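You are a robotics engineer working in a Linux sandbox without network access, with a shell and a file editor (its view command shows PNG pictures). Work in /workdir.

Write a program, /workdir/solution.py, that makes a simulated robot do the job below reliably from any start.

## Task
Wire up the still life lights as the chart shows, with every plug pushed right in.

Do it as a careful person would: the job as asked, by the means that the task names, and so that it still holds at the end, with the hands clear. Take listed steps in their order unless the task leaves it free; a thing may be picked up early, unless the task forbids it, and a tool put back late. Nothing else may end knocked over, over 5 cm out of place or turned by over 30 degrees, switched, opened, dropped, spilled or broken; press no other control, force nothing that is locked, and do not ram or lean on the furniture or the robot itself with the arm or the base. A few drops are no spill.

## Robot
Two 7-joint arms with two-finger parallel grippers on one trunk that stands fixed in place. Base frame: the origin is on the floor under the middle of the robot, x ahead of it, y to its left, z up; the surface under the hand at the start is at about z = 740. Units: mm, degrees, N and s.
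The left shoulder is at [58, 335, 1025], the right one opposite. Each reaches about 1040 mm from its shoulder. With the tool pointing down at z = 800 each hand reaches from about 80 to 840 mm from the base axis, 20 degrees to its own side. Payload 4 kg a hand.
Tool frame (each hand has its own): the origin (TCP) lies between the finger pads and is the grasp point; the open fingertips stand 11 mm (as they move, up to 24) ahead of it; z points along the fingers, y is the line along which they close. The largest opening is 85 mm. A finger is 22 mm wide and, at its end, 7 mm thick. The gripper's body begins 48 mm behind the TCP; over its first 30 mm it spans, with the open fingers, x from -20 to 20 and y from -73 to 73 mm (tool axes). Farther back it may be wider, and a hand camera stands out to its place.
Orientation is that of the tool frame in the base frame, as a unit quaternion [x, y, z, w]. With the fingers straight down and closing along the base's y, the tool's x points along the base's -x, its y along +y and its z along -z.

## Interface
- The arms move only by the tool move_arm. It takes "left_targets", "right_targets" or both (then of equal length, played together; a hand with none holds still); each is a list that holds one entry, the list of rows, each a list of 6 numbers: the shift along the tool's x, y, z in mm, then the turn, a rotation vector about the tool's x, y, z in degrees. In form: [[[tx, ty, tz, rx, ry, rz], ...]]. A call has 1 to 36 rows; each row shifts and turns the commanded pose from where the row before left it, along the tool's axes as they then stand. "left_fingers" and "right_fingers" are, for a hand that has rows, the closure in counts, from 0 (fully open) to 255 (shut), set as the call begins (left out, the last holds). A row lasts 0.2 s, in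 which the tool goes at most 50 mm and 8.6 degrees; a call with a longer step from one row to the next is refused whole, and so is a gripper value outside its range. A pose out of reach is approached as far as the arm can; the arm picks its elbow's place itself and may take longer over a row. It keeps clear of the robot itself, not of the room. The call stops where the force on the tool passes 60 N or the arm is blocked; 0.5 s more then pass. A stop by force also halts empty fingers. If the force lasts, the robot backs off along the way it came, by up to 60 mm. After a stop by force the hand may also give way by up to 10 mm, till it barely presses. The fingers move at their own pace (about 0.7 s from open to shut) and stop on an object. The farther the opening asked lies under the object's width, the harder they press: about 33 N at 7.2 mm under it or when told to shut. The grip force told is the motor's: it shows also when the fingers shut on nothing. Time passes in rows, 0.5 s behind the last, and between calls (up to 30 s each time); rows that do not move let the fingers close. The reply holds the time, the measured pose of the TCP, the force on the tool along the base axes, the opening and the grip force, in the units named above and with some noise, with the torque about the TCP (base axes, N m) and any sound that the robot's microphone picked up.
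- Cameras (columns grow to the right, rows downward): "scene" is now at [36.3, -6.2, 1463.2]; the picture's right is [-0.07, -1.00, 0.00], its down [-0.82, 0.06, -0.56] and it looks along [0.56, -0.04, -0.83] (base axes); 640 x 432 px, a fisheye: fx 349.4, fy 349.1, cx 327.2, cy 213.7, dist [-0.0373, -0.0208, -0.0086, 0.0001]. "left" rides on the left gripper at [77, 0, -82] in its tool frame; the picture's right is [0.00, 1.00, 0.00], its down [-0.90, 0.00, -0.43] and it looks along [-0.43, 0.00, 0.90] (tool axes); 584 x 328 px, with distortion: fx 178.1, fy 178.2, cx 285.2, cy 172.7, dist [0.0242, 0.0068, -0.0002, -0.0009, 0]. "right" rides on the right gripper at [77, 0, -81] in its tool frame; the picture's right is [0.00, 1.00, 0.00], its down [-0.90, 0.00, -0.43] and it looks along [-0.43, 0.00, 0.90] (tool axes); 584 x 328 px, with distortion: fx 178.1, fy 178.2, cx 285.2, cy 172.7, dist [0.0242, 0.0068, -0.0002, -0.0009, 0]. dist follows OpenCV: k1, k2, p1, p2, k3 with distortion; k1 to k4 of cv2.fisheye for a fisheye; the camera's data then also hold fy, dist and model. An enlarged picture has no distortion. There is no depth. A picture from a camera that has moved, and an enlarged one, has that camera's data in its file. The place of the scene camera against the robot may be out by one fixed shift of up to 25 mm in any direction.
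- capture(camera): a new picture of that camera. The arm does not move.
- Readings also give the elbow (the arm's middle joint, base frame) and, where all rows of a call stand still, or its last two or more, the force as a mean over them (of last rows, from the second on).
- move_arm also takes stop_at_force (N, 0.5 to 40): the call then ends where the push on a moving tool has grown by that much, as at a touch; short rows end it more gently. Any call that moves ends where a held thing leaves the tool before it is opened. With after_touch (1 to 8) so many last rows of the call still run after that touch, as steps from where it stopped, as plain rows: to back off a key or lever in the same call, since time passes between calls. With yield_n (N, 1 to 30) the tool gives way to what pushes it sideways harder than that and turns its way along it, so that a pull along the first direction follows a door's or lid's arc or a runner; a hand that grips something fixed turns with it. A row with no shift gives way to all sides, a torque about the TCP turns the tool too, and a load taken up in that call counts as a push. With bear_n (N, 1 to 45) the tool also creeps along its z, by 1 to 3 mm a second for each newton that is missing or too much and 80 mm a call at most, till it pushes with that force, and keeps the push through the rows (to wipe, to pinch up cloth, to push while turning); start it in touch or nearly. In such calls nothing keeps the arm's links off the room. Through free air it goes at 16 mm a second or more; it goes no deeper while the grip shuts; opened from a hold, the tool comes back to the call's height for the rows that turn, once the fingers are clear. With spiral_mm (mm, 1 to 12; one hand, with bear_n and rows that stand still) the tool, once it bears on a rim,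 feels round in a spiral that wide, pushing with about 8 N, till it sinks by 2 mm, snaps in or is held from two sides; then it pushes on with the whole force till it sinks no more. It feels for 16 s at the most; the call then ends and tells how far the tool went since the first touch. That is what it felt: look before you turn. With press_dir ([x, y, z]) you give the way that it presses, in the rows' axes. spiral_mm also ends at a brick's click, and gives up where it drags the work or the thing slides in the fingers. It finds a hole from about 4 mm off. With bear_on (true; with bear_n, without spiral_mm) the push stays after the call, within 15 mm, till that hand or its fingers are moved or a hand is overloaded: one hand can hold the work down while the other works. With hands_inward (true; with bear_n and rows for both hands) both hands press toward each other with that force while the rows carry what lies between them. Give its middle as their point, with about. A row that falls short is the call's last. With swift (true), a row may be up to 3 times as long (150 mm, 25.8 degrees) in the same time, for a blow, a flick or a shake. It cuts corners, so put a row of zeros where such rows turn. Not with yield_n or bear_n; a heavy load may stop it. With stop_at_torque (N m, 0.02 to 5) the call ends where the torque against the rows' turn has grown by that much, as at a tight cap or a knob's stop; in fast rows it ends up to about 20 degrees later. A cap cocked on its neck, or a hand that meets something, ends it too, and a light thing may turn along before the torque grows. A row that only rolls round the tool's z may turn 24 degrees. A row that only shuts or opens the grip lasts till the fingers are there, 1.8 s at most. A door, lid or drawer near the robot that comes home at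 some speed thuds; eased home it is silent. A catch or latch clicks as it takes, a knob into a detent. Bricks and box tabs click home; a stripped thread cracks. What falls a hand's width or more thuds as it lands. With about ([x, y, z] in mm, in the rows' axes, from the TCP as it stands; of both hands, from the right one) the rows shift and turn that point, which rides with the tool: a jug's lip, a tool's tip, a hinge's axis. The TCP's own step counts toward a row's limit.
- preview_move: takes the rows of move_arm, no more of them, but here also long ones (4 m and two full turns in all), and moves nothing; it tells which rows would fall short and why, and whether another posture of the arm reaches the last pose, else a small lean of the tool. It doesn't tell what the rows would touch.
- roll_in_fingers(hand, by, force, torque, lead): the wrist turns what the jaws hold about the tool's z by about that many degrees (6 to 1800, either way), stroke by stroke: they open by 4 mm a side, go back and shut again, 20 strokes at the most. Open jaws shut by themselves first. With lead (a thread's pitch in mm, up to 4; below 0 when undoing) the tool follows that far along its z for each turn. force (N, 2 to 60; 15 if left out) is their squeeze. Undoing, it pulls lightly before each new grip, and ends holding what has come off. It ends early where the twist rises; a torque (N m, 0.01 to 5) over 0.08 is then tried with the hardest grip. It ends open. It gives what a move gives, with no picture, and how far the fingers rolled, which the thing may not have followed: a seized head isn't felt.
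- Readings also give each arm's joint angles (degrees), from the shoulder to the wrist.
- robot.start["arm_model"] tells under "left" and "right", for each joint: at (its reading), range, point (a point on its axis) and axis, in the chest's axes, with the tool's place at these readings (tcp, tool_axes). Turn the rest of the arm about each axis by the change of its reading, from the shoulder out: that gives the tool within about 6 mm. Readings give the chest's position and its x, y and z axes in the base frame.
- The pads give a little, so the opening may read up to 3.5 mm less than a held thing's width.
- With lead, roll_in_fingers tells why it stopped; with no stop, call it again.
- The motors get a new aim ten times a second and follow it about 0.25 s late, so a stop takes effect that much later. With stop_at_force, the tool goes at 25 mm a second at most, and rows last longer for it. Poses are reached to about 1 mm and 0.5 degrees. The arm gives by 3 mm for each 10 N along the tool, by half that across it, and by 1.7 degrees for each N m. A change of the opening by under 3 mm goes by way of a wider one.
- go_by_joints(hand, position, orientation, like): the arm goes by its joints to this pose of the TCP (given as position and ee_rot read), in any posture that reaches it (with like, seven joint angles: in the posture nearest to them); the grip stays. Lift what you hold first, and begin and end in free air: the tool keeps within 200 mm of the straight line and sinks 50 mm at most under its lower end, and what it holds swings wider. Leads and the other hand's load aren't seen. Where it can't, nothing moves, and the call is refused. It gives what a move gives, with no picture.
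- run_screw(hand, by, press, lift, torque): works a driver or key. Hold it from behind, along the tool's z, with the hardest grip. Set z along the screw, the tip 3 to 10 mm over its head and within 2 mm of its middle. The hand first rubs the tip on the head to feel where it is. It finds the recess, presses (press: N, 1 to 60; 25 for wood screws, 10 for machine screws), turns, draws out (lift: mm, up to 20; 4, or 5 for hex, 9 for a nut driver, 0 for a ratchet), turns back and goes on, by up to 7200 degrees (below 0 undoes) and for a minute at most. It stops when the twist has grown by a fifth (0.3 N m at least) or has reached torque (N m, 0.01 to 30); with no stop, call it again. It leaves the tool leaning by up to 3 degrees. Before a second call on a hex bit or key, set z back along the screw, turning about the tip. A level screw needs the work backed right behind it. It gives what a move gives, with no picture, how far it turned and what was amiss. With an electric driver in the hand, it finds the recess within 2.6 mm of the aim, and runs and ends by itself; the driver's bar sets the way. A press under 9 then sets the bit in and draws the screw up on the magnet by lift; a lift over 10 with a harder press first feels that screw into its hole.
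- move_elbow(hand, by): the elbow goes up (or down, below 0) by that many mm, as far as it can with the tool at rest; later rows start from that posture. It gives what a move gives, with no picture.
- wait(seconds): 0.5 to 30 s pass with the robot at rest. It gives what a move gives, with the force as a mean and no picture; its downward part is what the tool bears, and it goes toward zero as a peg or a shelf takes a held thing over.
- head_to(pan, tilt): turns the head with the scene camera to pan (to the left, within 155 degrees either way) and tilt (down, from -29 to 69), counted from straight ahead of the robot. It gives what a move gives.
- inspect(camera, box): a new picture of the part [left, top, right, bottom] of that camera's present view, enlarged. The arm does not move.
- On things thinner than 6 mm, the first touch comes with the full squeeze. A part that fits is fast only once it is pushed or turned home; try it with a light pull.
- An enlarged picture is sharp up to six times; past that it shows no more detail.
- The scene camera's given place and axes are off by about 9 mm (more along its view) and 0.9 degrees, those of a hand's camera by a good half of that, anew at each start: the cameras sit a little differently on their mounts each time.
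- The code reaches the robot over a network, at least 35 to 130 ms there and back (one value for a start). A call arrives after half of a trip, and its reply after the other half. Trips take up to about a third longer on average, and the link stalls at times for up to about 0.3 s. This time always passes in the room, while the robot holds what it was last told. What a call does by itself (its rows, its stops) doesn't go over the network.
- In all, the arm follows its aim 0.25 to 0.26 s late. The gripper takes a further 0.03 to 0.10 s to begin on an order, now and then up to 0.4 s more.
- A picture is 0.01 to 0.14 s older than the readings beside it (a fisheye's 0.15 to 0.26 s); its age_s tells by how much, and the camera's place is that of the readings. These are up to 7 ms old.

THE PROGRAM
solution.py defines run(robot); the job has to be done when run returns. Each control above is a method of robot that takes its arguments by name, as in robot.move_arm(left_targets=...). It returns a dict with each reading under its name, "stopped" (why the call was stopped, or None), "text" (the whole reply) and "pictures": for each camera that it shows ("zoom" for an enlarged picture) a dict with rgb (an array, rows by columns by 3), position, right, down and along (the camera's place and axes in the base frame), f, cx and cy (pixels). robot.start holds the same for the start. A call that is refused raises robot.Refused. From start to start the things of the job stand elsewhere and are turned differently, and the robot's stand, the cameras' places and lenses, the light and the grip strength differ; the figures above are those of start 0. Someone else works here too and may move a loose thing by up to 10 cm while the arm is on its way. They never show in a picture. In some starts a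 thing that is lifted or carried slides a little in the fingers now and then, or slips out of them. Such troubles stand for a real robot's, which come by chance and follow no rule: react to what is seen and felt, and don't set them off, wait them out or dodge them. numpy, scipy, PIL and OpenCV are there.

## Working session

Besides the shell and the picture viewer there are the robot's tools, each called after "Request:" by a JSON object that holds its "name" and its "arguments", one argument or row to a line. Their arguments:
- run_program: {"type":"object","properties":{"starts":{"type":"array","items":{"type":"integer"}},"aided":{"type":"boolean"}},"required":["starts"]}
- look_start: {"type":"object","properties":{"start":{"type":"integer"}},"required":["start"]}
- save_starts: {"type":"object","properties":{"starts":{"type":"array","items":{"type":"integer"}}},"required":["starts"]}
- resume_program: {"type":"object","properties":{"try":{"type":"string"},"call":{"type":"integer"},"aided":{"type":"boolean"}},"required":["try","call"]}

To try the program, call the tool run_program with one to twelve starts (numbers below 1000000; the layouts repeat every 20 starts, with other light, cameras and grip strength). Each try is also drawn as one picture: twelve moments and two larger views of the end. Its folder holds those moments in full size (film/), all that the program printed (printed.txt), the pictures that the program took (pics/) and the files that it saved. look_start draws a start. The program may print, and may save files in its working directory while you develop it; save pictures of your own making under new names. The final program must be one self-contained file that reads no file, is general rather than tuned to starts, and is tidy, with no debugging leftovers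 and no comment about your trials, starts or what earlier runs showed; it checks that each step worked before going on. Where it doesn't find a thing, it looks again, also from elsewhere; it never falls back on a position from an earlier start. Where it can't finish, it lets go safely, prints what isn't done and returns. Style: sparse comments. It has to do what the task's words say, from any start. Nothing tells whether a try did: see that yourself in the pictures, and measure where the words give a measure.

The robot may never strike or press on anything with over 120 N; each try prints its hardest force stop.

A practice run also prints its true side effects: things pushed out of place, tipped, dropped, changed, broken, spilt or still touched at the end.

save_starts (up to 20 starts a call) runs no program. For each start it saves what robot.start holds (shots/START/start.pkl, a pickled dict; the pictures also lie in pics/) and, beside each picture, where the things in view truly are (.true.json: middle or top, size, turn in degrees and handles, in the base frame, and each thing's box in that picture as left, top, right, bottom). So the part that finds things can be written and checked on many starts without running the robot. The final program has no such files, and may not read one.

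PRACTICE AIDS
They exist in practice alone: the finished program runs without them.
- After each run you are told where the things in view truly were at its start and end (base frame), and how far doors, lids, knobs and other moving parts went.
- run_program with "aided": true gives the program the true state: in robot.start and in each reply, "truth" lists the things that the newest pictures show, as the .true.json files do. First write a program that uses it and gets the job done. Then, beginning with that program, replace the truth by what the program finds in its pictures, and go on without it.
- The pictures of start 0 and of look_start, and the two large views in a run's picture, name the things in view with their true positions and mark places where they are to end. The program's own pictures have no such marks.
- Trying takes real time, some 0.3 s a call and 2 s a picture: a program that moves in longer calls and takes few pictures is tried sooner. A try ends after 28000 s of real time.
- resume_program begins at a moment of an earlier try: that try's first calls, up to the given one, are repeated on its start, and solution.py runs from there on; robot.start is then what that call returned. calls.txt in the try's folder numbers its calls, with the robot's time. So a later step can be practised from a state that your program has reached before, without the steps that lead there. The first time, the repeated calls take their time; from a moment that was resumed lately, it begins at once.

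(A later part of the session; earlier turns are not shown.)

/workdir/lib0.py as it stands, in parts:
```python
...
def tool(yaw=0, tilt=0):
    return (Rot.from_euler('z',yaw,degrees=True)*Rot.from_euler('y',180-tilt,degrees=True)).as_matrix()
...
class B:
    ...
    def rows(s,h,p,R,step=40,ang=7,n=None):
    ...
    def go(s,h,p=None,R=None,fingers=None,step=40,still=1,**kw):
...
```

View /workdir/tmp/a.png

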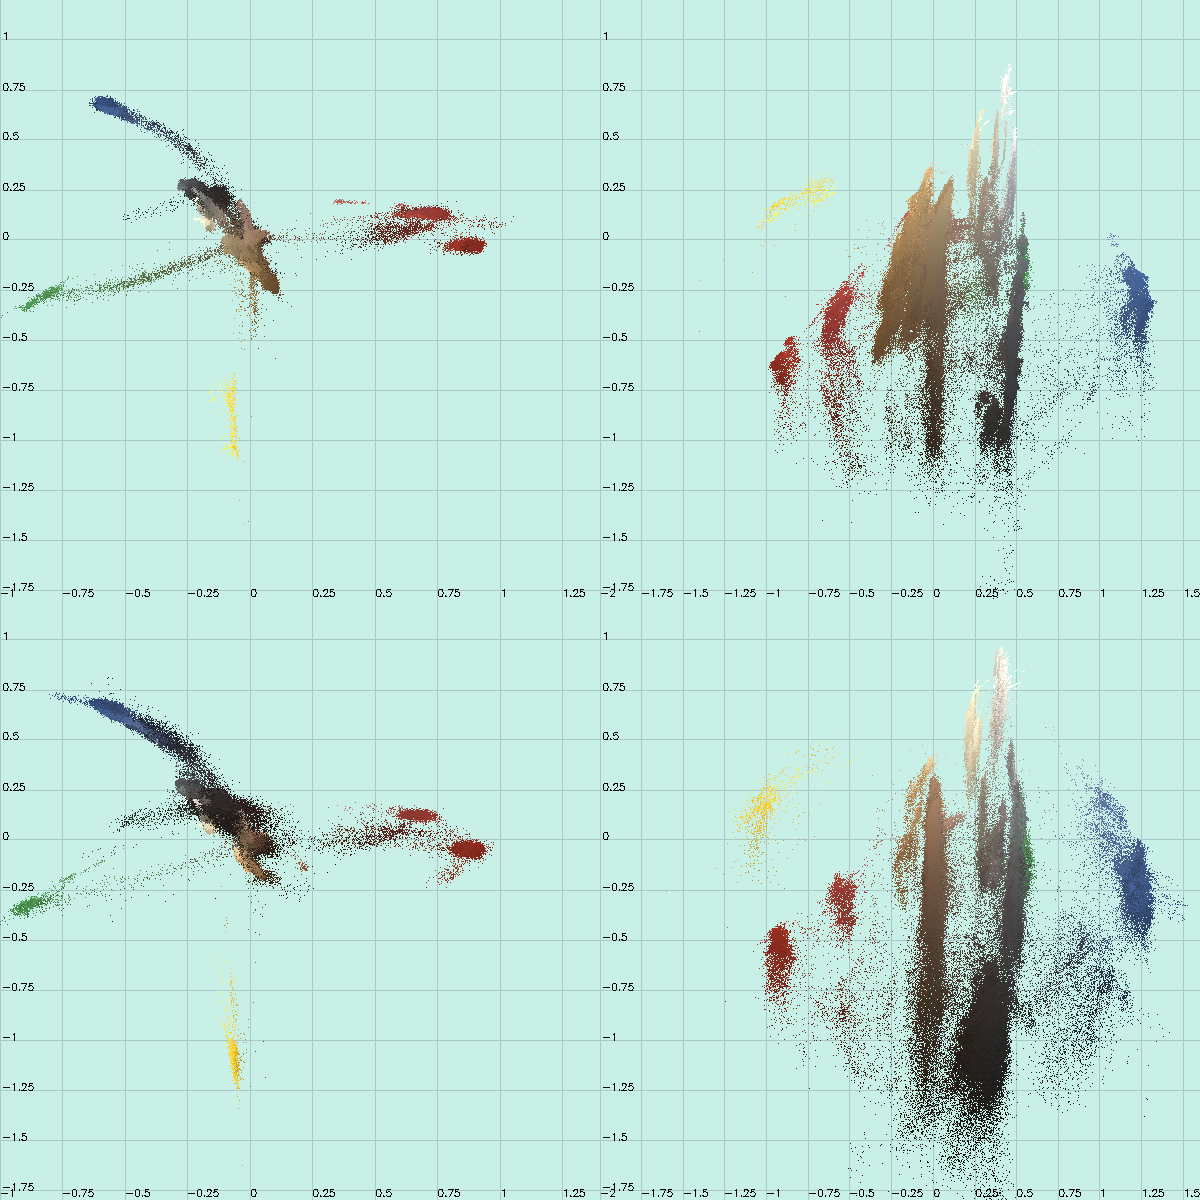

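```bash
cd /workdir; df -h . | tail -1; ls runs; ls runs/005_start0/pics | head -8; cat runs/005_start0/pics/*zoom.json | head -c 700; echo; grep -h -i -E "short|reach|posture" runs/00[1-4]*/printed.txt | cut -c1-420 | awk '!s[substr($0,length($0)-60)]++' | head -12; grep -h -i -E "snap|stopped|force" runs/00[56]*/printed.txt | cut -c1-500 | head -8; head -20 runs/005_start0/calls.txt | cut -c1-200
```

```text
/dev/vda        252G  1.7G   80G   3% /
002_start0
003_start0
004_start0
005_start0
006_start0
007_start21
007_start22
007_start23
007_start25
007_start27
007_start28
007_start30
007_start31
007_start32
007_start35
007_start37
007_start39
000_left.json
000_left.png
000_right.json
000_right.png
000_scene.json
000_scene.png
003_zoom.json
003_zoom.png
{"position": [504.1, 9.0, 891.9], "right": [0.2743, 0.9617, -0.0009], "down": [0.7836, -0.223, 0.5799], "along": [0.5574, -0.1598, -0.8147], "f": 695.3, "cx": 280.8, "cy": 201.2, "age_s": 0.129}{"position": [503.0, 10.4, 833.2], "right": [0.2741, 0.9617, -0.0003], "down": [0.7836, -0.2231, 0.5797], "along": [0.5574, -0.1591, -0.8148], "f": 944.1, "cx": 277.0, "cy": -33.5, "age_s": 0.11}{"position": [503.0, 10.4, 833.3], "right": [0.2742, 0.9617, -0.0002], "down": [0.7836, -0.2233, 0.5797], "along": [0.5574, -0.1591, -0.8148], "f": 1063.2, "cx": 275.1, "cy": -55.3, "age_s": 0.134}{"position": [502.4, 12.0, 884.0], "right": [0.2741, 0.9617, -0.0002], "down": [0.7835, -0.2232, 0.5798], "along":
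go right [652.64 -70.92 800.68] -> [649.4 -70.7 799.4] ang [ 0.05 -0.46  0.13] F [-7.1, 0.9, -1.6] T [-0.01, 0.16, -0.02] w 12.8 32.4 t 30.8 ['heard: snap']
["stopped in row 8 (right hand): the force on the tool changed by as much as was asked; the commanded pose now lies on the row's line, as far along as the tool got"]
["stopped in row 10 (right hand): the force on the tool changed by as much as was asked; the commanded pose now lies on the row's line, as far along as the tool got"]
["stopped in row 9 (right hand): the force on the tool changed by as much as was asked; the commanded pose now lies on the row's line, as far along as the tool got"]
["stopped in row 9 (right hand): the force on the tool changed by as much as was asked; the commanded pose now lies on the row's line, as far along as the tool got"]
["stopped in row 10 (right hand): the force on the tool changed by as much as was asked; the commanded pose now lies on the row's line, as far along as the tool got"]
["stopped in row 9 (right hand): the force on the tool changed by as much as was asked; the commanded pose now lies on the row's line, as far along as the tool got"]
["stopped in row 9 (right hand): the force on the tool changed by as much as was asked; the commanded pose now lies on the row's line, as far along as the tool got"]
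1 1.2 s move_arm
2 3.9 s move_arm
3 4.0 s inspect
4 5.8 s move_arm
5 5.8 s inspect
6 7.6 s move_arm
7 7.7 s inspect
8 9.1 s move_arm
9 9.1 s inspect
10 10.5 s move_arm
11 10.6 s inspect
12 13.4 s move_arm
13 13.4 s inspect
14 15.0 s move_arm
15 15.1 s inspect
16 16.3 s move_arm
17 17.4 s move_arm
18 18.6 s move_arm
19 19.8 s move_arm
20 19.8 s inspect
```

```bash
cd /workdir; cat lib0.py > solution.py; cat >> solution.py <<'E'
def run(robot):
    b=B(robot)
    def pv(h,wps):
        p0,R0=b.cmd[h]; rows=[]
        for p,R in wps:
            rows.append([float(v) for v in list(R0.T@(np.array(p)-p0))+list(np.degrees(Rot.from_matrix(R0.T@R).as_rotvec()))]); p0,R0=np.array(p,float),R
        r=robot.preview_move(**{h+'_targets':[rows]})
        print({k:v for k,v in r.items() if k not in('pictures','arm_model')})
    b.go('left',[300,430,1080],tool()); b.go('right',[300,-430,1080],tool())
    pv('right',[([500,-200,850],tool(0,10)),([500,-200,767],tool(0,10))])
    pv('right',[([650,300,850],tool(0,10)),([650,300,767],tool(0,10)),([500,0,850],tool(0,10))])
    pv('right',[([450,-330,850],tool(70,10)),([450,-330,767],tool(70,10))])
    pv('right',[([450,-330,850],tool(-120,10)),([450,-330,767],tool(-120,10))])
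    pv('right',[([400,330,900],tool(0,10)),([400,330,767],tool(0,10))])
    pv('left',[([400,-330,900],tool(0,10)),([400,-330,767],tool(0,10))])
    for y in (-350,-200,0,150):
      for x in (300,450,650):
        ok=[]
        for a in range(-180,180,20):
            p0,R0=b.cmd['right']; rows=[]
            for p,R in (([x,y,860],tool(a/2,10)),([x,y,860],tool(a,10)),([x,y,767],tool(a,10))):
                rows.append([float(v) for v in list(R0.T@(np.array(p)-p0))+list(np.degrees(Rot.from_matrix(R0.T@R).as_rotvec()))]); p0,R0=np.array(p,float),R
            t=robot.preview_move(right_targets=[rows])['text']
            ok.append('.' if 'short' in t and 'no row' not in t.lower() else '#')
        print(x,y,''.join(ok))
    r=robot.head_to(pan=0,tilt=55); r=robot.capture(camera='scene'); print(r['text'])
    r=b.go('right',[700,330,900],tool(0,10)); print(r['text'])
    r=robot.move_arm(right_targets=[[[0]*6]]); print(r['right_position'])
    r=robot.move_arm(right_targets=[[[0,-20,0,0,0,0]]]); print(r['right_position'])
E
```

```text
(no output)
```

Request:
{"name": "run_program", "arguments": {
  "starts": [0],
  "aided": true
}}

```text
start 0: the program ran to its end; ended at 28 s after 229 calls; force stops 0; side effects: none; picture: runs/008_start0/film.png
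truly, at the start (base frame, mm): green lead middle [513.0, 130.0, 742.0]; green plug middle [584.0, 214.0, 746.0], turned -54.0 degrees; green plug middle [613.0, 173.0, 746.0], turned -48.0 degrees; white lead middle [497.0, 35.0, 744.0]; white plug middle [609.0, 33.0, 746.0], turned -100.0 degrees; white plug middle [595.0, -14.0, 746.0], turned -106.0 degrees; black lead middle [488.0, -139.0, 742.0]; black plug middle [570.0, -65.0, 746.0], turned -61.0 degrees; black plug middle [594.0, -109.0, 746.0], turned -61.0 degrees; yellow lead middle [425.0, -266.0, 740.0]; yellow plug middle [528.0, -230.0, 746.0], turned -84.0 degrees; yellow plug middle [533.0, -278.0, 746.0], turned -84.0 degrees; cream spotlight middle [749.0, -290.0, 807.0], turned -90.0 degrees; red spotlight middle [732.0, 306.0, 807.0], turned -89.0 degrees; blue spotlight middle [750.0, -185.0, 807.0], turned -90.0 degrees; battery pack middle [735.0, 190.0, 782.0], turned -90.0 degrees
truly, at the end (base frame, mm): green lead middle [513.0, 130.0, 742.0]; green plug middle [584.0, 214.0, 746.0], turned -54.0 degrees; green plug middle [613.0, 173.0, 746.0], turned -48.0 degrees; white lead middle [497.0, 35.0, 744.0]; white plug middle [609.0, 33.0, 746.0], turned -100.0 degrees; white plug middle [595.0, -14.0, 746.0], turned -106.0 degrees; black lead middle [488.0, -139.0, 742.0]; black plug middle [570.0, -65.0, 746.0], turned -61.0 degrees; black plug middle [594.0, -109.0, 746.0], turned -61.0 degrees; yellow lead middle [425.0, -266.0, 740.0]; yellow plug middle [528.0, -230.0, 746.0], turned -84.0 degrees; yellow plug middle [533.0, -278.0, 746.0], turned -84.0 degrees; battery pack middle [735.0, 190.0, 782.0], turned -90.0 degrees; lamp dimmer middle [726.0, -3.0, 777.0], turned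 -96.0 degrees; red spotlight middle [732.0, 306.0, 807.0], turned -89.0 degrees; wiring chart middle [951.0, 49.0, 903.0], turned -88.0 degrees
5.0, -14.0, 746.0], 'size': [13.0, 13.0, 46.0], 'yaw': -106.0, 'tilt': 90, 'foot_top_z': [740.0, 753.0]}, {'name': 'black lead', 'centre': [488.0, -139.0, 742.0], 'corners': [[421.0, -140.0, 742.0], [505.0, -214.0, 742.0], [576.0, -119.0, 746.0], [460.0, -72.0, 742.0]], 'top_z': 746.0}, {'name': 'black plug', 'centre': [570.0, -65.0, 746.0], 'size': [13.0, 13.0, 46.0], 'yaw': -61.0, 'tilt': 90, 'foot_top_z': [740.0, 753.0]}, {'name': 'black plug', 'centre': [594.0, -109.0, 746.0], 'size': [13.0, 13.0, 46.0], 'yaw': -61.0, 'tilt': 90, 'foot_top_z': [740.0, 753.0]}, {'name': 'yellow lead', 'centre': [425.0, -266.0, 740.0], 'corners': [[364.0, -236.0, 731.0], [416.0, -340.0, 743.0], [513.0, -280.0, 746.0], [415.0, -195.0, 743.0]], 'top_z': 746.0}, {'name': 'yellow plug', 'centre': [528.0, -230.0, 746.0], 'size': [13.0, 13.0, 46.0], 'yaw': -84.0, 'tilt': 90, 'foot_top_z': [739.0, 754.0]}, {'name': 'yellow plug', 'centre': [533.0, -278.0, 746.0], 'size': [13.0, 13.0, 46.0], 'yaw': -84.0, 'tilt': 90, 'foot_top_z': [739.0, 754.0]}]}
300 -350 ######.......#....
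450 -350 #############.....
650 -350 ###########.......
300 -200 ##########..###...
450 -200 ##############....
650 -200 ############......
300 0 ###############...
450 0 ##############....
650 0 ...#########......
300 150 ###############...
450 150 ##############....
650 150 .........###......
taken
go right [700. 330. 900.] -> [608.8 154.4 940.8] ang [ 0.23 -2.2  -0.02] F [-0.5, -0.1, 0.6] T [0.03, 0.04, 0.0] w 85.1 0.0 t 26.3 []
time: 26.3
left_position: [300.0, 430.5, 1080.8]
left_ee_rot: [0.0, 1.0, 0.0, 0.0]
left_ft_force: [-0.2, -0.5, -0.3]
left_wrist_torque: [-0.03, 0.0, 0.0]
left_gripper_width: 85.1
left_finger_force: 0.1
left_joint angles: [-105.0, 27.9, -115.1, 105.0, 25.1, 87.8, 166.1]
left_elbow: [-4.5, 509.3, 1396.8]
right_position: [608.8, 154.4, 940.8]
right_ee_rot: [0.0, 0.998, 0.002, 0.068]
right_ft_force: [-0.5, -0.1, 0.6]
right_wrist_torque: [0.03, 0.04, 0.0]
right_gripper_width: 85.1
right_finger_force: 0.0
right_joint angles: [43.5, 72.7, -43.5, 1.1, 48.7, 100.7, 137.0]
right_elbow: [357.5, -58.2, 1151.5]
right hand out of reach, approached as far as the arm can: row 18 (row 18: joint 4 at its end (1 is at the shoulder); short by 41.0 mm and 0.0 degrees)
right joints allow a turn about the tool's z of: [310.0, -40.0]
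chest position: [0.0, -0.1, 1024.8]
chest axes: [[1.0, 0.0, 0.0], [0.0, 1.0, 0.0], [0.0, 0.0, 1.0]]
head pan, tilt: [0.0, 54.9]
[608.9, 154.3, 941.2]
[608.9, 133.9, 941.2]
```

```bash
cd /workdir; grep "^{" runs/008_start0/printed.txt | sed "s/'truth'.*//" | cut -c1-700
```

```text
{'stopped': None, 'text': 'every row is in reach', 'every row is in reach': '', 
{'stopped': None, 'text': 'right hand would fall short: row 1, 2, 3 (row 1: joint 4 at its end (1 is at the shoulder); short by 125.0 mm and 1.0 degrees; another posture of the arm reaches the last pose)', 'right hand would fall short': 'row 1, 2, 3 (row 1: joint 4 at its end (1 is at the shoulder); short by 125.0 mm and 1.0 degrees; another posture of the arm reaches the last pose)', 
{'stopped': None, 'text': 'right hand would fall short: row 1, 2 (row 1: joint 6, 7 at its end (1 is at the shoulder); short by 4.0 mm and 1.0 degrees; another posture of the arm reaches the last pose)', 'right hand would fall short': 'row 1, 2 (row 1: joint 6, 7 at its end (1 is at the shoulder); short by 4.0 mm and 1.0 degrees; another posture of the arm reaches the last pose)', 
{'stopped': None, 'text': 'every row is in reach', 'every row is in reach': '', 
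{'stopped': None, 'text': 'right hand would fall short: row 1, 2 (row 1: joint 4 at its end (1 is at the shoulder); short by 7.0 mm and 0.0 degrees; another posture of the arm reaches the last pose)', 'right hand would fall short': 'row 1, 2 (row 1: joint 4 at its end (1 is at the shoulder); short by 7.0 mm and 0.0 degrees; another posture of the arm reaches the last pose)', 
{'stopped': None, 'text': 'left hand would fall short: row 1, 2 (row 1: joint 4 at its end (1 is at the shoulder); short by 6.0 mm and 0.0 degrees; another posture of the arm reaches the last pose)', 'left hand would fall short': 'row 1, 2 (row 1: joint 4 at its end (1 is at the shoulder); short by 6.0 mm and 0.0 degrees; another posture of the arm reaches the last pose)', 
```

```bash
mkdir -p /workdir/parts; cd /workdir; cat > parts/a_vision.py <<'E'
"""Wires up the still life lights, one plug at a time, guided by the scene and hand cameras."""
from dataclasses import dataclass

import cv2
import numpy as np
from scipy import ndimage
from scipy.optimize import least_squares
from scipy.spatial.transform import Rotation

TABLE_Z = 740.0
SOCKET_Z = TABLE_Z + 40
PLUG_RADIUS, PLUG_HALF, PIN = 6.5, 13.0, 10.0
PLUG_Z = TABLE_Z + PLUG_RADIUS
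UP = np.array([0.0, 0.0, 1.0])
COLOURS = ("black", "white", "yellow", "green")


def ahead(yaw, pitch=0.0):
    a, b = np.radians([yaw, pitch])
    return np.array([np.cos(a) * np.cos(b), np.sin(a) * np.cos(b), np.sin(b)])


def wrap(angle):
    return (angle + 180) % 360 - 180


def at_height(point, z):
    return np.array([point[0], point[1], z], float)


def gap(a, b):
    return float(np.hypot(a[0] - b[0], a[1] - b[1]))


def ramp(x, zero, one):
    return np.clip((x - zero) / (one - zero), 0, 1)


@dataclass(eq=False)
class Device:
    """A box with sockets; face is the middle of its front at socket height, yaw points into it."""
    name: str
    colour: str
    width: float
    depth: float
    height: float
    sockets: dict
    face: np.ndarray = None
    yaw: float = 0.0

    def socket(self, name):
        return self.face + self.sockets[name] * ahead(self.yaw + 90)


@dataclass(eq=False)
class Plug:
    """centre is the middle of the plug's body; yaw and pitch give the way its pin points."""
    colour: str
    centre: np.ndarray
    yaw: float
    pitch: float = 0.0
    score: float = 0.0

    @property
    def axis(self):
        return ahead(self.yaw, self.pitch)


# ---------------------------------------------------------------- pictures

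def table_tone(rgb):
    """Log colour of the table: the commonest warm tone in the picture."""
    tones = np.log(rgb.reshape(-1, 3)[::7] + 6.0)
    chroma = tones[:, [0, 2]] - tones[:, [1]]
    keep = (chroma[:, 0] > 0.08) & (chroma[:, 1] < -0.08) & (tones[:, 1] > 3.7)
    for reach in (0.15, 0.07, 0.04):
        if not keep.any():
            return np.median(tones, 0)
        keep &= np.linalg.norm(chroma - np.median(chroma[keep], 0), axis=1) < reach
    return np.median(tones[keep] if keep.any() else tones, 0)


def shade(rgb, tone, colour):
    """How surely each pixel has that colour (0 to 1), judged against the table's tone."""
    rel = np.log(rgb + 6.0) - tone.astype(np.float32)
    red, blue, light = rel[..., 0] - rel[..., 1], rel[..., 2] - rel[..., 1], rel.mean(-1)
    cool = blue - red
    neutral = ramp(cool, 0.08, 0.24) * ramp(cool, 0.85, 0.7) * ramp(red, -0.45, -0.35)
    masks = {
        "table": lambda: ramp(np.hypot(red, blue), 0.17, 0.08),
        "green": lambda: ramp(red, -0.2, -0.55) * ramp(blue, 0.15, 0.0),
        "yellow": lambda: ramp(blue, -0.25, -0.6) * ramp(red, 0.16, 0.06) * ramp(red, -0.45, -0.3),
        "white": lambda: neutral * ramp(light, -0.05, 0.25),
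        "black": lambda: neutral * ramp(light, -0.15, -0.4),
        "grey": lambda: neutral * ramp(light, 0.35, 0.15),
        "red": lambda: ramp(red, 0.2, 0.5),
        "blue": lambda: ramp(cool, 0.55, 0.9) * ramp(blue, 0.2, 0.35),
        "cream": lambda: ramp(cool, 0.06, 0.16) * ramp(cool, 0.38, 0.3) * ramp(light, -0.3, 0.0),
    }
    return masks[colour]() * (rgb.max(-1) > 0)


class View:
    """A picture and its camera; fix is the mount's error (shift in mm, turn in degrees)."""

    def __init__(self, picture, fix=np.zeros(6), tone=None):
        self.picture = picture
        axes = Rotation.from_matrix(np.array([picture[k] for k in ("right", "down", "along")]).T)
        self.origin = np.asarray(picture["position"]) + axes.apply(np.array(fix[:3]))
        self.axes = (axes * Rotation.from_rotvec(fix[3:], degrees=True)).as_matrix()
        self.f, self.middle = picture["f"], np.array([picture["cx"], picture["cy"]])
        self.tone = tone

    def pixel(self, points):
        v = (np.asarray(points) - self.origin) @ self.axes
        xy = v[..., :2] / np.maximum(v[..., 2:], 1e-3)
        if self.picture.get("model") == "fisheye":
            r = np.linalg.norm(xy, axis=-1, keepdims=True) + 1e-9
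            t = np.arctan(r)
            xy = xy / r * t * np.polyval([*self.picture["dist"][::-1], 1], t * t)
        return self.middle + self.f * xy

    def hit(self, pixel, z):
        ray = self.axes @ np.append((pixel - self.middle) / self.f, 1)
        return self.origin + ray * (z - self.origin[2]) / ray[2]

    def colours_at(self, pixels):
        pixels = np.clip(pixels, -50, 5000).astype(np.float32)
        rgb = self.picture["rgb"].astype(np.float32) + 0.5
        size = np.array(rgb.shape[1::-1])
        inside = ((pixels >= 0) & (pixels <= size - 1)).all(-1, keepdims=True)
        return cv2.remap(rgb, pixels[..., 0], pixels[..., 1], cv2.INTER_LINEAR) * inside

    def sample(self, points):
        return self.colours_at(self.pixel(points))

    def px_per_mm(self, point):
        return self.f / ((point - self.origin) @ self.axes[:, 2])


class Plan:
    """Views redrawn as seen from straight above at height z; rows run along x, columns along y."""

    def __init__(self, views, low, high, z, step):
        self.low, self.step, self.tone = at_height(low, z), step, views[0].tone
        xs, ys = (np.arange(low[i], high[i], step) for i in (0, 1))
        self.points = np.stack(np.broadcast_arrays(xs[:, None], ys[None], z), -1)
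        self.rgb = views[0].sample(self.points)
        for view in views[1:]:
            self.rgb = np.where(self.rgb.max(-1, keepdims=True) > 0, self.rgb, view.sample(self.points))
        self.masks = {}

    def mask(self, colour):
        if colour not in self.masks:
            self.masks[colour] = shade(self.rgb, self.tone, colour).astype(np.float32)
        return self.masks[colour]

    def value(self, image, points):
        index = (np.asarray(points)[..., :2] - self.low[:2]) / self.step
        return ndimage.map_coordinates(image, np.moveaxis(index, -1, 0), order=1)

    def match(self, image, patches, yaws, allowed):
        """Best (score, point, yaw) of a pattern of weighted patches (back, front, right, left, weight)."""
        if not allowed.any():
            return -1.0, None, 0.0
        n = int(max(np.hypot(max(map(abs, p[:2])), max(map(abs, p[2:4]))) for p in patches) / self.step) + 1
        rows, columns = np.nonzero(allowed)
        crop = np.s_[max(rows.min() - n, 0):rows.max() + n + 1, max(columns.min() - n, 0):columns.max() + n + 1]
        x, y = np.mgrid[-n:n + 1, -n:n + 1] * self.step
        best = -1.0, None, 0.0
        for yaw in yaws:
            c, s = ahead(yaw)[:2]
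            u, w = x * c + y * s, y * c - x * s
            kernel = np.zeros(u.shape, np.float32)
            for back, front, right, left, weight in patches:
                depth = np.minimum(np.minimum(u - back, front - u), np.minimum(w - right, left - w))
                inside = np.clip(depth / self.step + 0.5, 0, 1)
                kernel += weight * inside / inside.sum()
            score = cv2.filter2D(image[crop], -1, kernel, borderType=cv2.BORDER_CONSTANT)
            score[~allowed[crop]] = -1
            peak = np.unravel_index(score.argmax(), score.shape)
            if score[peak] > best[0]:
                best = float(score[peak]), self.points[crop][peak], float(yaw)
        return best

    def within(self, point, reach):
        return np.linalg.norm(self.points[..., :2] - point[:2], axis=-1) <= reach


def mirrored(back, front, inner, outer, weight):
    return [(back, front, inner, outer, weight / 2), (back, front, -outer, -inner, weight / 2)]


def match_device(plan, device, yaws, allowed, rim):
    """Finds the foot of a device's front in a plan of the table top; rim is the width of the edge bands."""
    half = device.width / 2
    patches = [(0, rim, -half, half, 0.2), (-rim, 0, -half, half, -0.2),
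               (rim, 25, -half + 12, half - 12, 0.15),
               *mirrored(1, 6, half - 9, half - 1, 0.15), *mirrored(1, 6, half + 2, half + 10, -0.3)]
    return plan.match(plan.mask(device.colour) - plan.mask("table"), patches, yaws, allowed)


def find_ring(view, near, yaw, sideways, upward):
    """Pixel of the socket's ring on an upright face, or None."""
    step = 0.2
    up, side = (np.arange(-r - 5.6, r + 5.7, step) for r in (upward, sideways))
    points = near + up[:, None, None] * UP + side[None, :, None] * ahead(yaw + 90)
    grey = np.sqrt(view.sample(points).mean(-1)).astype(np.float32)
    r = np.hypot(*np.mgrid[-27:28, -27:28]) * step
    blur = np.hypot(0.15, 0.75 / view.px_per_mm(near)) / step
    disc, ring = (ndimage.gaussian_filter(m.astype(np.float32), blur) for m in (r < 3.2, (r >= 3.2) & (r < 3.75)))
    score = np.max([cv2.matchTemplate(grey, k * ring - disc, cv2.TM_CCOEFF_NORMED) for k in (-0.5, 1, 3, 10)], 0)
    i, j = np.unravel_index(score.argmax(), score.shape)
    return view.pixel(points[i + 27, j + 27]) if score[i, j] > 0.7 else None


def find_plugs(plan, colour, allowed, slack):
    """Plugs of a colour in a plan, best first; slack allows for the outline's growth in a slanted view."""
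    mask = plan.mask(colour)
    patches = [(-12, 12, -4.5, 4.5, 1.0), *mirrored(-12, 12, 7 + slack, 10 + slack, -0.8),
               *mirrored(14 + slack, 18 + slack, 3.5, 7, -0.3), (25, 33, -4, 4, -0.25),
               (-30, -14, -2, 2, 0.3), *mirrored(-22 - slack, -15 - slack, 5, 8, -0.2)]
    thick = ndimage.gaussian_filter(mask, 3 / plan.step) > 0.65
    labels, count = ndimage.label(thick & allowed)
    plugs = []
    for label in range(1, count + 1):
        blob = labels == label
        if not 20 < blob.sum() * plan.step ** 2 < 2500:
            continue
        blob = ndimage.binary_dilation(blob, iterations=int(3 / plan.step))
        for _ in range(2):
            score, point, yaw = plan.match(mask, patches, range(-180, 180, 10), blob)
            if score < 0.5:
                break
            score, point, yaw = plan.match(mask, patches, yaw + np.arange(-6, 7, 2), plan.within(point, 3))
            if all(gap(point, p.centre) > 12 for p in plugs):
                plugs.append(Plug(colour, point, wrap(yaw), score=score))
            offset = plan.points - point
            blob &= (np.abs(offset @ ahead(yaw)) > 24) | (np.abs(offset @ ahead(yaw + 90)) > 11)
    return sorted(plugs, key=lambda p: -p.score)


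def body_outline(view, pose):
    """Corners and outward normals of the outline of a plug's body at pose (x, y, z, yaw, pitch)."""
    axis, side = ahead(pose[3], pose[4]), ahead(pose[3] + 90)
    turn = np.linspace(0, 2 * np.pi, 24, endpoint=False)[:, None]
    rim = PLUG_RADIUS * (np.cos(turn) * side + np.sin(turn) * np.cross(axis, side))
    pixels = view.pixel(pose[:3] + np.vstack([rim + PLUG_HALF * axis, rim - PLUG_HALF * axis]))
    corners = pixels[cv2.convexHull(pixels.astype(np.float32), returnPoints=False)[:, 0]]
    edges = np.roll(corners, -1, 0) - corners
    normals = edges[:, ::-1] * [1, -1] / np.linalg.norm(edges, axis=1, keepdims=True)
    return corners, normals


def outline_edges(view, colour, pose, reach):
    """Pixels where the plug's colour ends, sought across the expected outline."""
    corners, normals = body_outline(view, pose)
    lengths = np.linalg.norm(np.roll(corners, -1, 0) - corners, axis=1)
    ends = np.cumsum(lengths)
    along = np.linspace(0, ends[-1], 90, endpoint=False)
    k = np.searchsorted(ends, along, side="right")
    starts = corners[k] + normals[k, ::-1] * [-1, 1] * (along - ends[k] + lengths[k])[:, None]
    scale = view.px_per_mm(pose[:3])
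    offsets = np.arange(-reach - 1, reach + 1.01, 0.1) * scale
    rgb = view.colours_at(starts[:, None] + offsets[None, :, None] * normals[k][:, None])
    own = shade(rgb, view.tone, colour)
    rel = rgb / np.exp(view.tone)
    tint = {"green": rel[..., 1] - rel[..., 0], "yellow": rel[..., 1] - rel[..., 2]}.get(colour, rel[..., 2] - rel[..., 0])
    fall = -ndimage.gaussian_filter1d(tint, 3, axis=1, order=1)[:, 10:-10]
    fall *= (own[:, :-20] - own[:, 20:]) > 0.4
    best = fall.argmax(1)
    return (starts + offsets[best + 10, None] * normals[k])[fall.max(1) > 0]


def fit_plug(views, plug, give):
    """Fits the body's outline in all views; give is how freely height and pitch may change. Returns plug, misfit."""
    start = np.array([*plug.centre, plug.yaw, plug.pitch])
    pose, freedom = start.copy(), np.array([20, 20, give, 40, 3 * give])
    for reach in (3.5, 2.5, 1.5):
        edges = [outline_edges(view, plug.colour, pose, reach) for view in views]
        if min(map(len, edges)) < 25:
            return plug, np.inf

        def misfit(p):
            out = [(p - start) / freedom]
            for view, points in zip(views, edges):
                corners, normals = body_outline(view, p)
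                out.append((points @ normals.T - (corners * normals).sum(1)).max(1) / view.px_per_mm(p[:3]))
            return np.concatenate(out)

        fit = least_squares(misfit, pose, loss="soft_l1", f_scale=0.25, x_scale=[1, 1, 1, 4, 4], max_nfev=25)
        pose = fit.x
    return Plug(plug.colour, pose[:3], wrap(pose[3]), pose[4], plug.score), float(np.median(np.abs(fit.fun[5:])))
E
cat > t_vis.py <<'E'
import pickle,time,sys
exec(open('parts/a_vision.py').read())
np.set_printoptions(precision=2,suppress=True,linewidth=200)
def devs(): return [Device('dimmer','grey',210,100,75,{'IN':75,'1':25,'2':-25,'3':-75}),Device('battery','grey',100,100,85,{'OUT':0}),
  Device('red','red',70,90,85,{'RED':0}),Device('blue','blue',70,90,85,{'BLUE':0}),Device('cream','cream',70,90,85,{'CREAM':0})]
if __name__=='__main__':
  for s in (27,28,30,31,35,39):
    D=pickle.load(open(f'runs/007_start{s}/D.pkl','rb'))
    T={}
    for p in D:
        for t in p['truth']:
            if 'plug' not in t['name']: T[t['name']]=t
    t0=time.time()
    tone=table_tone(D[1]['rgb']); v=View(D[0],tone=tone)
    plan=Plan([v],(350,-600),(950,600),TABLE_Z,3); free=np.ones(plan.rgb.shape[:2],bool); ds=devs()
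    for d in ds:
        sc,pt,yaw=match_device(plan,d,range(-30,31,5),free,6); d.face=at_height(pt,SOCKET_Z); d.yaw=yaw
        free&=~plan.within(pt,d.width/2+20)
        t=[v for k,v in T.items() if d.name in k]
        print(s,d.name,round(sc,2),pt[:2],yaw,(t[0]['centre'],t[0]['yaw']+90,t[0]['size']) if t else '')
    print(time.time()-t0); t0=time.time()
    vs=[View(p,tone=tone) for p in D[2:4]]; f=ds[0].face
    plan=Plan(vs,f[:2]-[380,520],f[:2]+[40,520],PLUG_Z,1)
    for c in COLOURS:
        tr=[t for t in D[0]['truth'] if t['name']==c+' plug']
        for p in find_plugs(plan,c,plan.points[...,0]<f[0]-10,2):
            t=min(tr,key=lambda t:gap(t['centre'],p.centre))
            print('  ',c,round(p.score,2),p.centre[:2]-t['centre'][:2],wrap(p.yaw-t['yaw']-90))
    print(time.time()-t0)
E
python t_vis.py
```

```text
27 dimmer 0.76 [587.   6.] 0.0 ([629.0, -1.0, 777.0], -1.0, [210.0, 100.0, 75.0])
27 battery 0.72 [584. 186.] 5.0 ([617.0, 181.0, 782.0], 7.0, [100.0, 100.0, 85.0])
27 red 0.77 [596. 321.] 0.0 ([644.0, 304.0, 807.0], 1.0, [84.0, 122.0, 134.0])
27 blue 0.65 [ 593. -171.] 0.0 ([649.0, -183.0, 807.0], 1.0, [79.0, 129.0, 134.0])
27 cream 0.84 [ 593. -282.] 0.0 ([649.0, -290.0, 807.0], 0.0, [70.0, 128.0, 134.0])
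0.3359565734863281
   black 1.29 [9. 6.] -1.0
   black 1.29 [8. 6.] -1.0
   black 0.89 [-13.  10.] 177.0
   black 0.87 [-13.   9.] -177.0
   black 0.77 [111. 252.] 99.0
   black 0.72 [-171.  436.] 7.0
   white 1.3 [10.  7.] 0.0
   white 1.29 [10.  8.] 2.0
   white 0.86 [-260.  264.] -106.0
   white 0.84 [-11.   1.] 176.0
   white 0.83 [-10.   1.] -178.0
   white 0.73 [-257.  290.] 66.0
   white 0.66 [-243.  301.] 24.0
   yellow 1.3 [6. 7.] 1.0
   yellow 1.3 [6. 7.] 1.0
   yellow 0.93 [-45.  83.] 135.0
   yellow 0.92 [-12.  19.] -173.0
   yellow 0.9 [-40.  58.] -45.0
   yellow 0.9 [-12.  20.] 173.0
   yellow 0.88 [-123.  115.] -83.0
   green 1.29 [11.  8.] 1.0
   green 1.29 [11.  9.] 3.0
   green 0.9 [-9.  1.] 175.0
   green 0.87 [-9.  1.] -175.0
2.3705973625183105
28 dimmer 0.76 [527. -21.] 0.0 ([564.0, -46.0, 777.0], -2.0, [210.0, 100.0, 75.0])
28 battery 0.75 [536. 159.] 0.0 ([566.0, 135.0, 782.0], 3.0, [100.0, 100.0, 85.0])
28 red 0.77 [551. 285.] 0.0 ([596.0, 253.0, 807.0], 0.0, [84.0, 122.0, 134.0])
28 blue 0.65 [ 548. -204.] -5.0 ([600.0, -234.0, 807.0], 0.0, [79.0, 129.0, 134.0])
28 cream 0.8 [ 548. -318.] 0.0 ([599.0, -340.0, 807.0], 0.0, [70.0, 128.0, 134.0])
0.29787564277648926
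   black 1.29 [ -3. -24.] -1.0
   black 1.28 [12. 23.] -1.0
   black 0.87 [-9. 29.] -175.0
   black 0.86 [-24. -18.] 177.0
   white 1.3 [ -7. -23.] -2.0
   white 1.3 [11. 22.] 0.0
   white 0.94 [-296. -533.] -57.0
   white 0.88 [-299. -497.] 117.0
   white 0.84 [-27. -15.] 172.0
   white 0.84 [-9. 29.] -174.0
   white 0.66 [-281.  266.] -150.0
   yellow 1.29 [ 9. 24.] -3.0
   yellow 1.29 [ 8. 25.] -3.0
   yellow 0.9 [-74.  -5.] -131.0
   yellow 0.88 [-45.  22.] -173.0
   yellow 0.86 [-34.  28.] 167.0
   green 1.3 [13. 23.] -1.0
   green 1.29 [12. 23.] 4.0
   green 0.88 [-8. 16.] -175.0
   green 0.87 [-9. 20.] 178.0
1.916038990020752
30 dimmer 0.79 [530. -24.] 0.0 ([582.0, -52.0, 777.0], -2.0, [210.0, 100.0, 75.0])
30 battery 0.75 [515. 162.] 0.0 ([560.0, 133.0, 782.0], 0.0, [100.0, 100.0, 85.0])
30 red 0.78 [527. 297.] -5.0 ([589.0, 255.0, 807.0], -5.0, [84.0, 122.0, 134.0])
30 blue 0.62 [ 536. -204.] -5.0 ([600.0, -234.0, 807.0], 0.0, [79.0, 129.0, 134.0])
30 cream 0.79 [ 539. -315.] 0.0 ([599.0, -340.0, 807.0], 0.0, [70.0, 128.0, 134.0])
0.34129762649536133
   black 1.29 [-2. 27.] 0.0
   black 1.28 [ 20. -17.] 2.0
   black 0.9 [  0. -27.] 172.0
   black 0.86 [-22.  18.] -176.0
   black 0.78 [ 57. 291.] -108.0
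   black 0.76 [ 56. 366.] 60.0
   white 1.3 [-1. 26.] 2.0
   white 1.29 [ -1. -25.] 2.0
   white 0.88 [-22.  25.] -174.0
   white 0.83 [-25.  25.] 176.0
   white 0.69 [-292.  376.] -172.0
   yellow 1.29 [-1. 25.] 0.0
   yellow 1.29 [  7. -24.] 2.0
   yellow 0.95 [-22.  24.] -174.0
   yellow 0.88 [-89. -27.] -133.0
   green 1.3 [-3. 26.] 2.0
   green 1.3 [-3. 25.] -1.0
   green 0.87 [-22.  15.] -178.0
   green 0.86 [  0. -28.] 176.0
1.9651494026184082
31 dimmer 0.81 [557. -93.] 0.0 ([635.0, -100.0, 777.0], 0.0, [210.0, 100.0, 75.0])
31 battery 0.73 [557.  90.] 5.0 ([626.0, 88.0, 782.0], 5.0, [100.0, 100.0, 85.0])
31 red 0.8 [551. 222.] 5.0 ([637.0, 215.0, 807.0], 4.0, [84.0, 122.0, 134.0])
31 blue 0.61 [ 560. -273.] -5.0 ([650.0, -284.0, 807.0], 0.0, [79.0, 129.0, 134.0])
31 cream 0.81 [ 560. -384.] 0.0 ([649.0, -390.0, 807.0], 0.0, [70.0, 128.0, 134.0])
0.2997932434082031
   black 1.29 [-27.   6.] -1.0
   black 1.28 [-27.   7.] -1.0
   black 0.86 [-49.  11.] -179.0
   black 0.85 [  21. -321.] 135.0
   black 0.83 [-49.  12.] 175.0
   black 0.78 [ 39. 340.] 101.0
   black 0.75 [  43. -344.] -165.0
   white 1.3 [-27.   6.] -1.0
   white 1.3 [-27.   6.] -1.0
   white 0.87 [-46.  -5.] 175.0
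   white 0.84 [-46.  -5.] -177.0
   yellow 1.3 [-27.   8.] 0.0
   yellow 1.29 [-27.   7.] -3.0
   yellow 0.91 [-112.   -9.] -129.0
   yellow 0.9 [-49.  11.] 173.0
   yellow 0.89 [-91.  31.] -46.0
   yellow 0.88 [-48.  11.] -176.0
   yellow 0.86 [-81.  13.] -171.0
   yellow 0.85 [-172.   62.] -158.0
   yellow 0.84 [-154.  -22.] -171.0
   green 1.3 [-26.   2.] -1.0
   green 1.3 [-27.   2.] -1.0
   green 0.85 [-46.  12.] 177.0
   green 0.84 [-46.  12.] -173.0
2.259399652481079
35 dimmer 0.78 [452.   0.] -5.0 ([521.0, -4.0, 777.0], -3.0, [210.0, 100.0, 75.0])
35 battery 0.77 [452. 192.] 0.0 ([516.0, 188.0, 782.0], 0.0, [100.0, 100.0, 85.0])
35 red 0.79 [464. 315.] 0.0 ([546.0, 303.0, 807.0], 0.0, [84.0, 122.0, 134.0])
35 blue 0.65 [ 470. -183.] -5.0 ([550.0, -184.0, 807.0], 0.0, [79.0, 129.0, 134.0])
35 cream 0.84 [ 470. -297.] 0.0 ([549.0, -290.0, 807.0], 0.0, [70.0, 128.0, 134.0])
0.36487436294555664
   black 1.17 [-19.  -6.] -1.0
   black 1.14 [-19.  -5.] 1.0
   black 0.83 [ 8. 35.] 179.0
   black 0.81 [-37.   7.] 179.0
   white 1.29 [-21.  -3.] -1.0
   white 1.29 [-20.  -2.] 4.0
   white 0.94 [-342.  358.] 79.0
   white 0.86 [-42.  -2.] -173.0
   white 0.84 [-41.  -3.] 176.0
   white 0.52 [-344. -419.] 140.0
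   yellow 1.3 [-22.  -4.] 0.0
   yellow 1.29 [-21.  -4.] 0.0
   yellow 0.9 [-63. -33.] -174.0
   yellow 0.87 [-74. -74.] -132.0
   yellow 0.87 [-81. -96.] 2.0
   yellow 0.85 [-59. -22.] 166.0
   yellow 0.85 [-106. -111.] 176.0
   green 1.3 [-22.   0.] 3.0
   green 1.3 [-22.  -1.] 1.0
   green 0.88 [-43.  -6.] -173.0
   green 0.87 [-43.  -6.] 177.0
2.097409725189209
39 dimmer 0.71 [524. -93.] 0.0 ([572.0, -96.0, 777.0], -1.0, [210.0, 100.0, 75.0])
39 battery 0.82 [545.  99.] 0.0 ([585.0, 90.0, 782.0], 0.0, [100.0, 100.0, 85.0])
39 red 0.8 [542. 222.] 0.0 ([596.0, 203.0, 807.0], 0.0, [84.0, 122.0, 134.0])
39 blue 0.63 [ 536. -255.] -15.0 ([597.0, -271.0, 807.0], -4.0, [79.0, 129.0, 134.0])
39 cream 0.81 [ 536. -384.] 0.0 ([598.0, -380.0, 807.0], 3.0, [70.0, 128.0, 134.0])
0.31952476501464844
   black 1.29 [2. 2.] 0.0
   black 1.28 [2. 3.] 0.0
   black 0.91 [-19.   6.] -174.0
   black 0.88 [-19.   6.] 174.0
   white 1.3 [3. 4.] -2.0
   white 1.29 [2. 5.] 0.0
   white 0.85 [-18.  -2.] 174.0
   white 0.83 [-19.  -1.] -176.0
   white 0.75 [-274.  400.] -10.0
   yellow 1.29 [-1.  2.] -1.0
   yellow 1.28 [-1.  2.] -1.0
   yellow 0.91 [-77. -67.] -131.0
   yellow 0.89 [-135.    9.] 169.0
   yellow 0.86 [-168.  -40.] -87.0
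   yellow 0.86 [-44.  -7.] 165.0
   yellow 0.83 [-151.   -6.] 33.0
   yellow 0.8 [-153.  -62.] 121.0
   green 1.3 [4. 6.] -1.0
   green 1.3 [4. 7.] 1.0
   green 0.89 [-16.  14.] 177.0
   green 0.88 [-16.  15.] -173.0
2.2833118438720703
```

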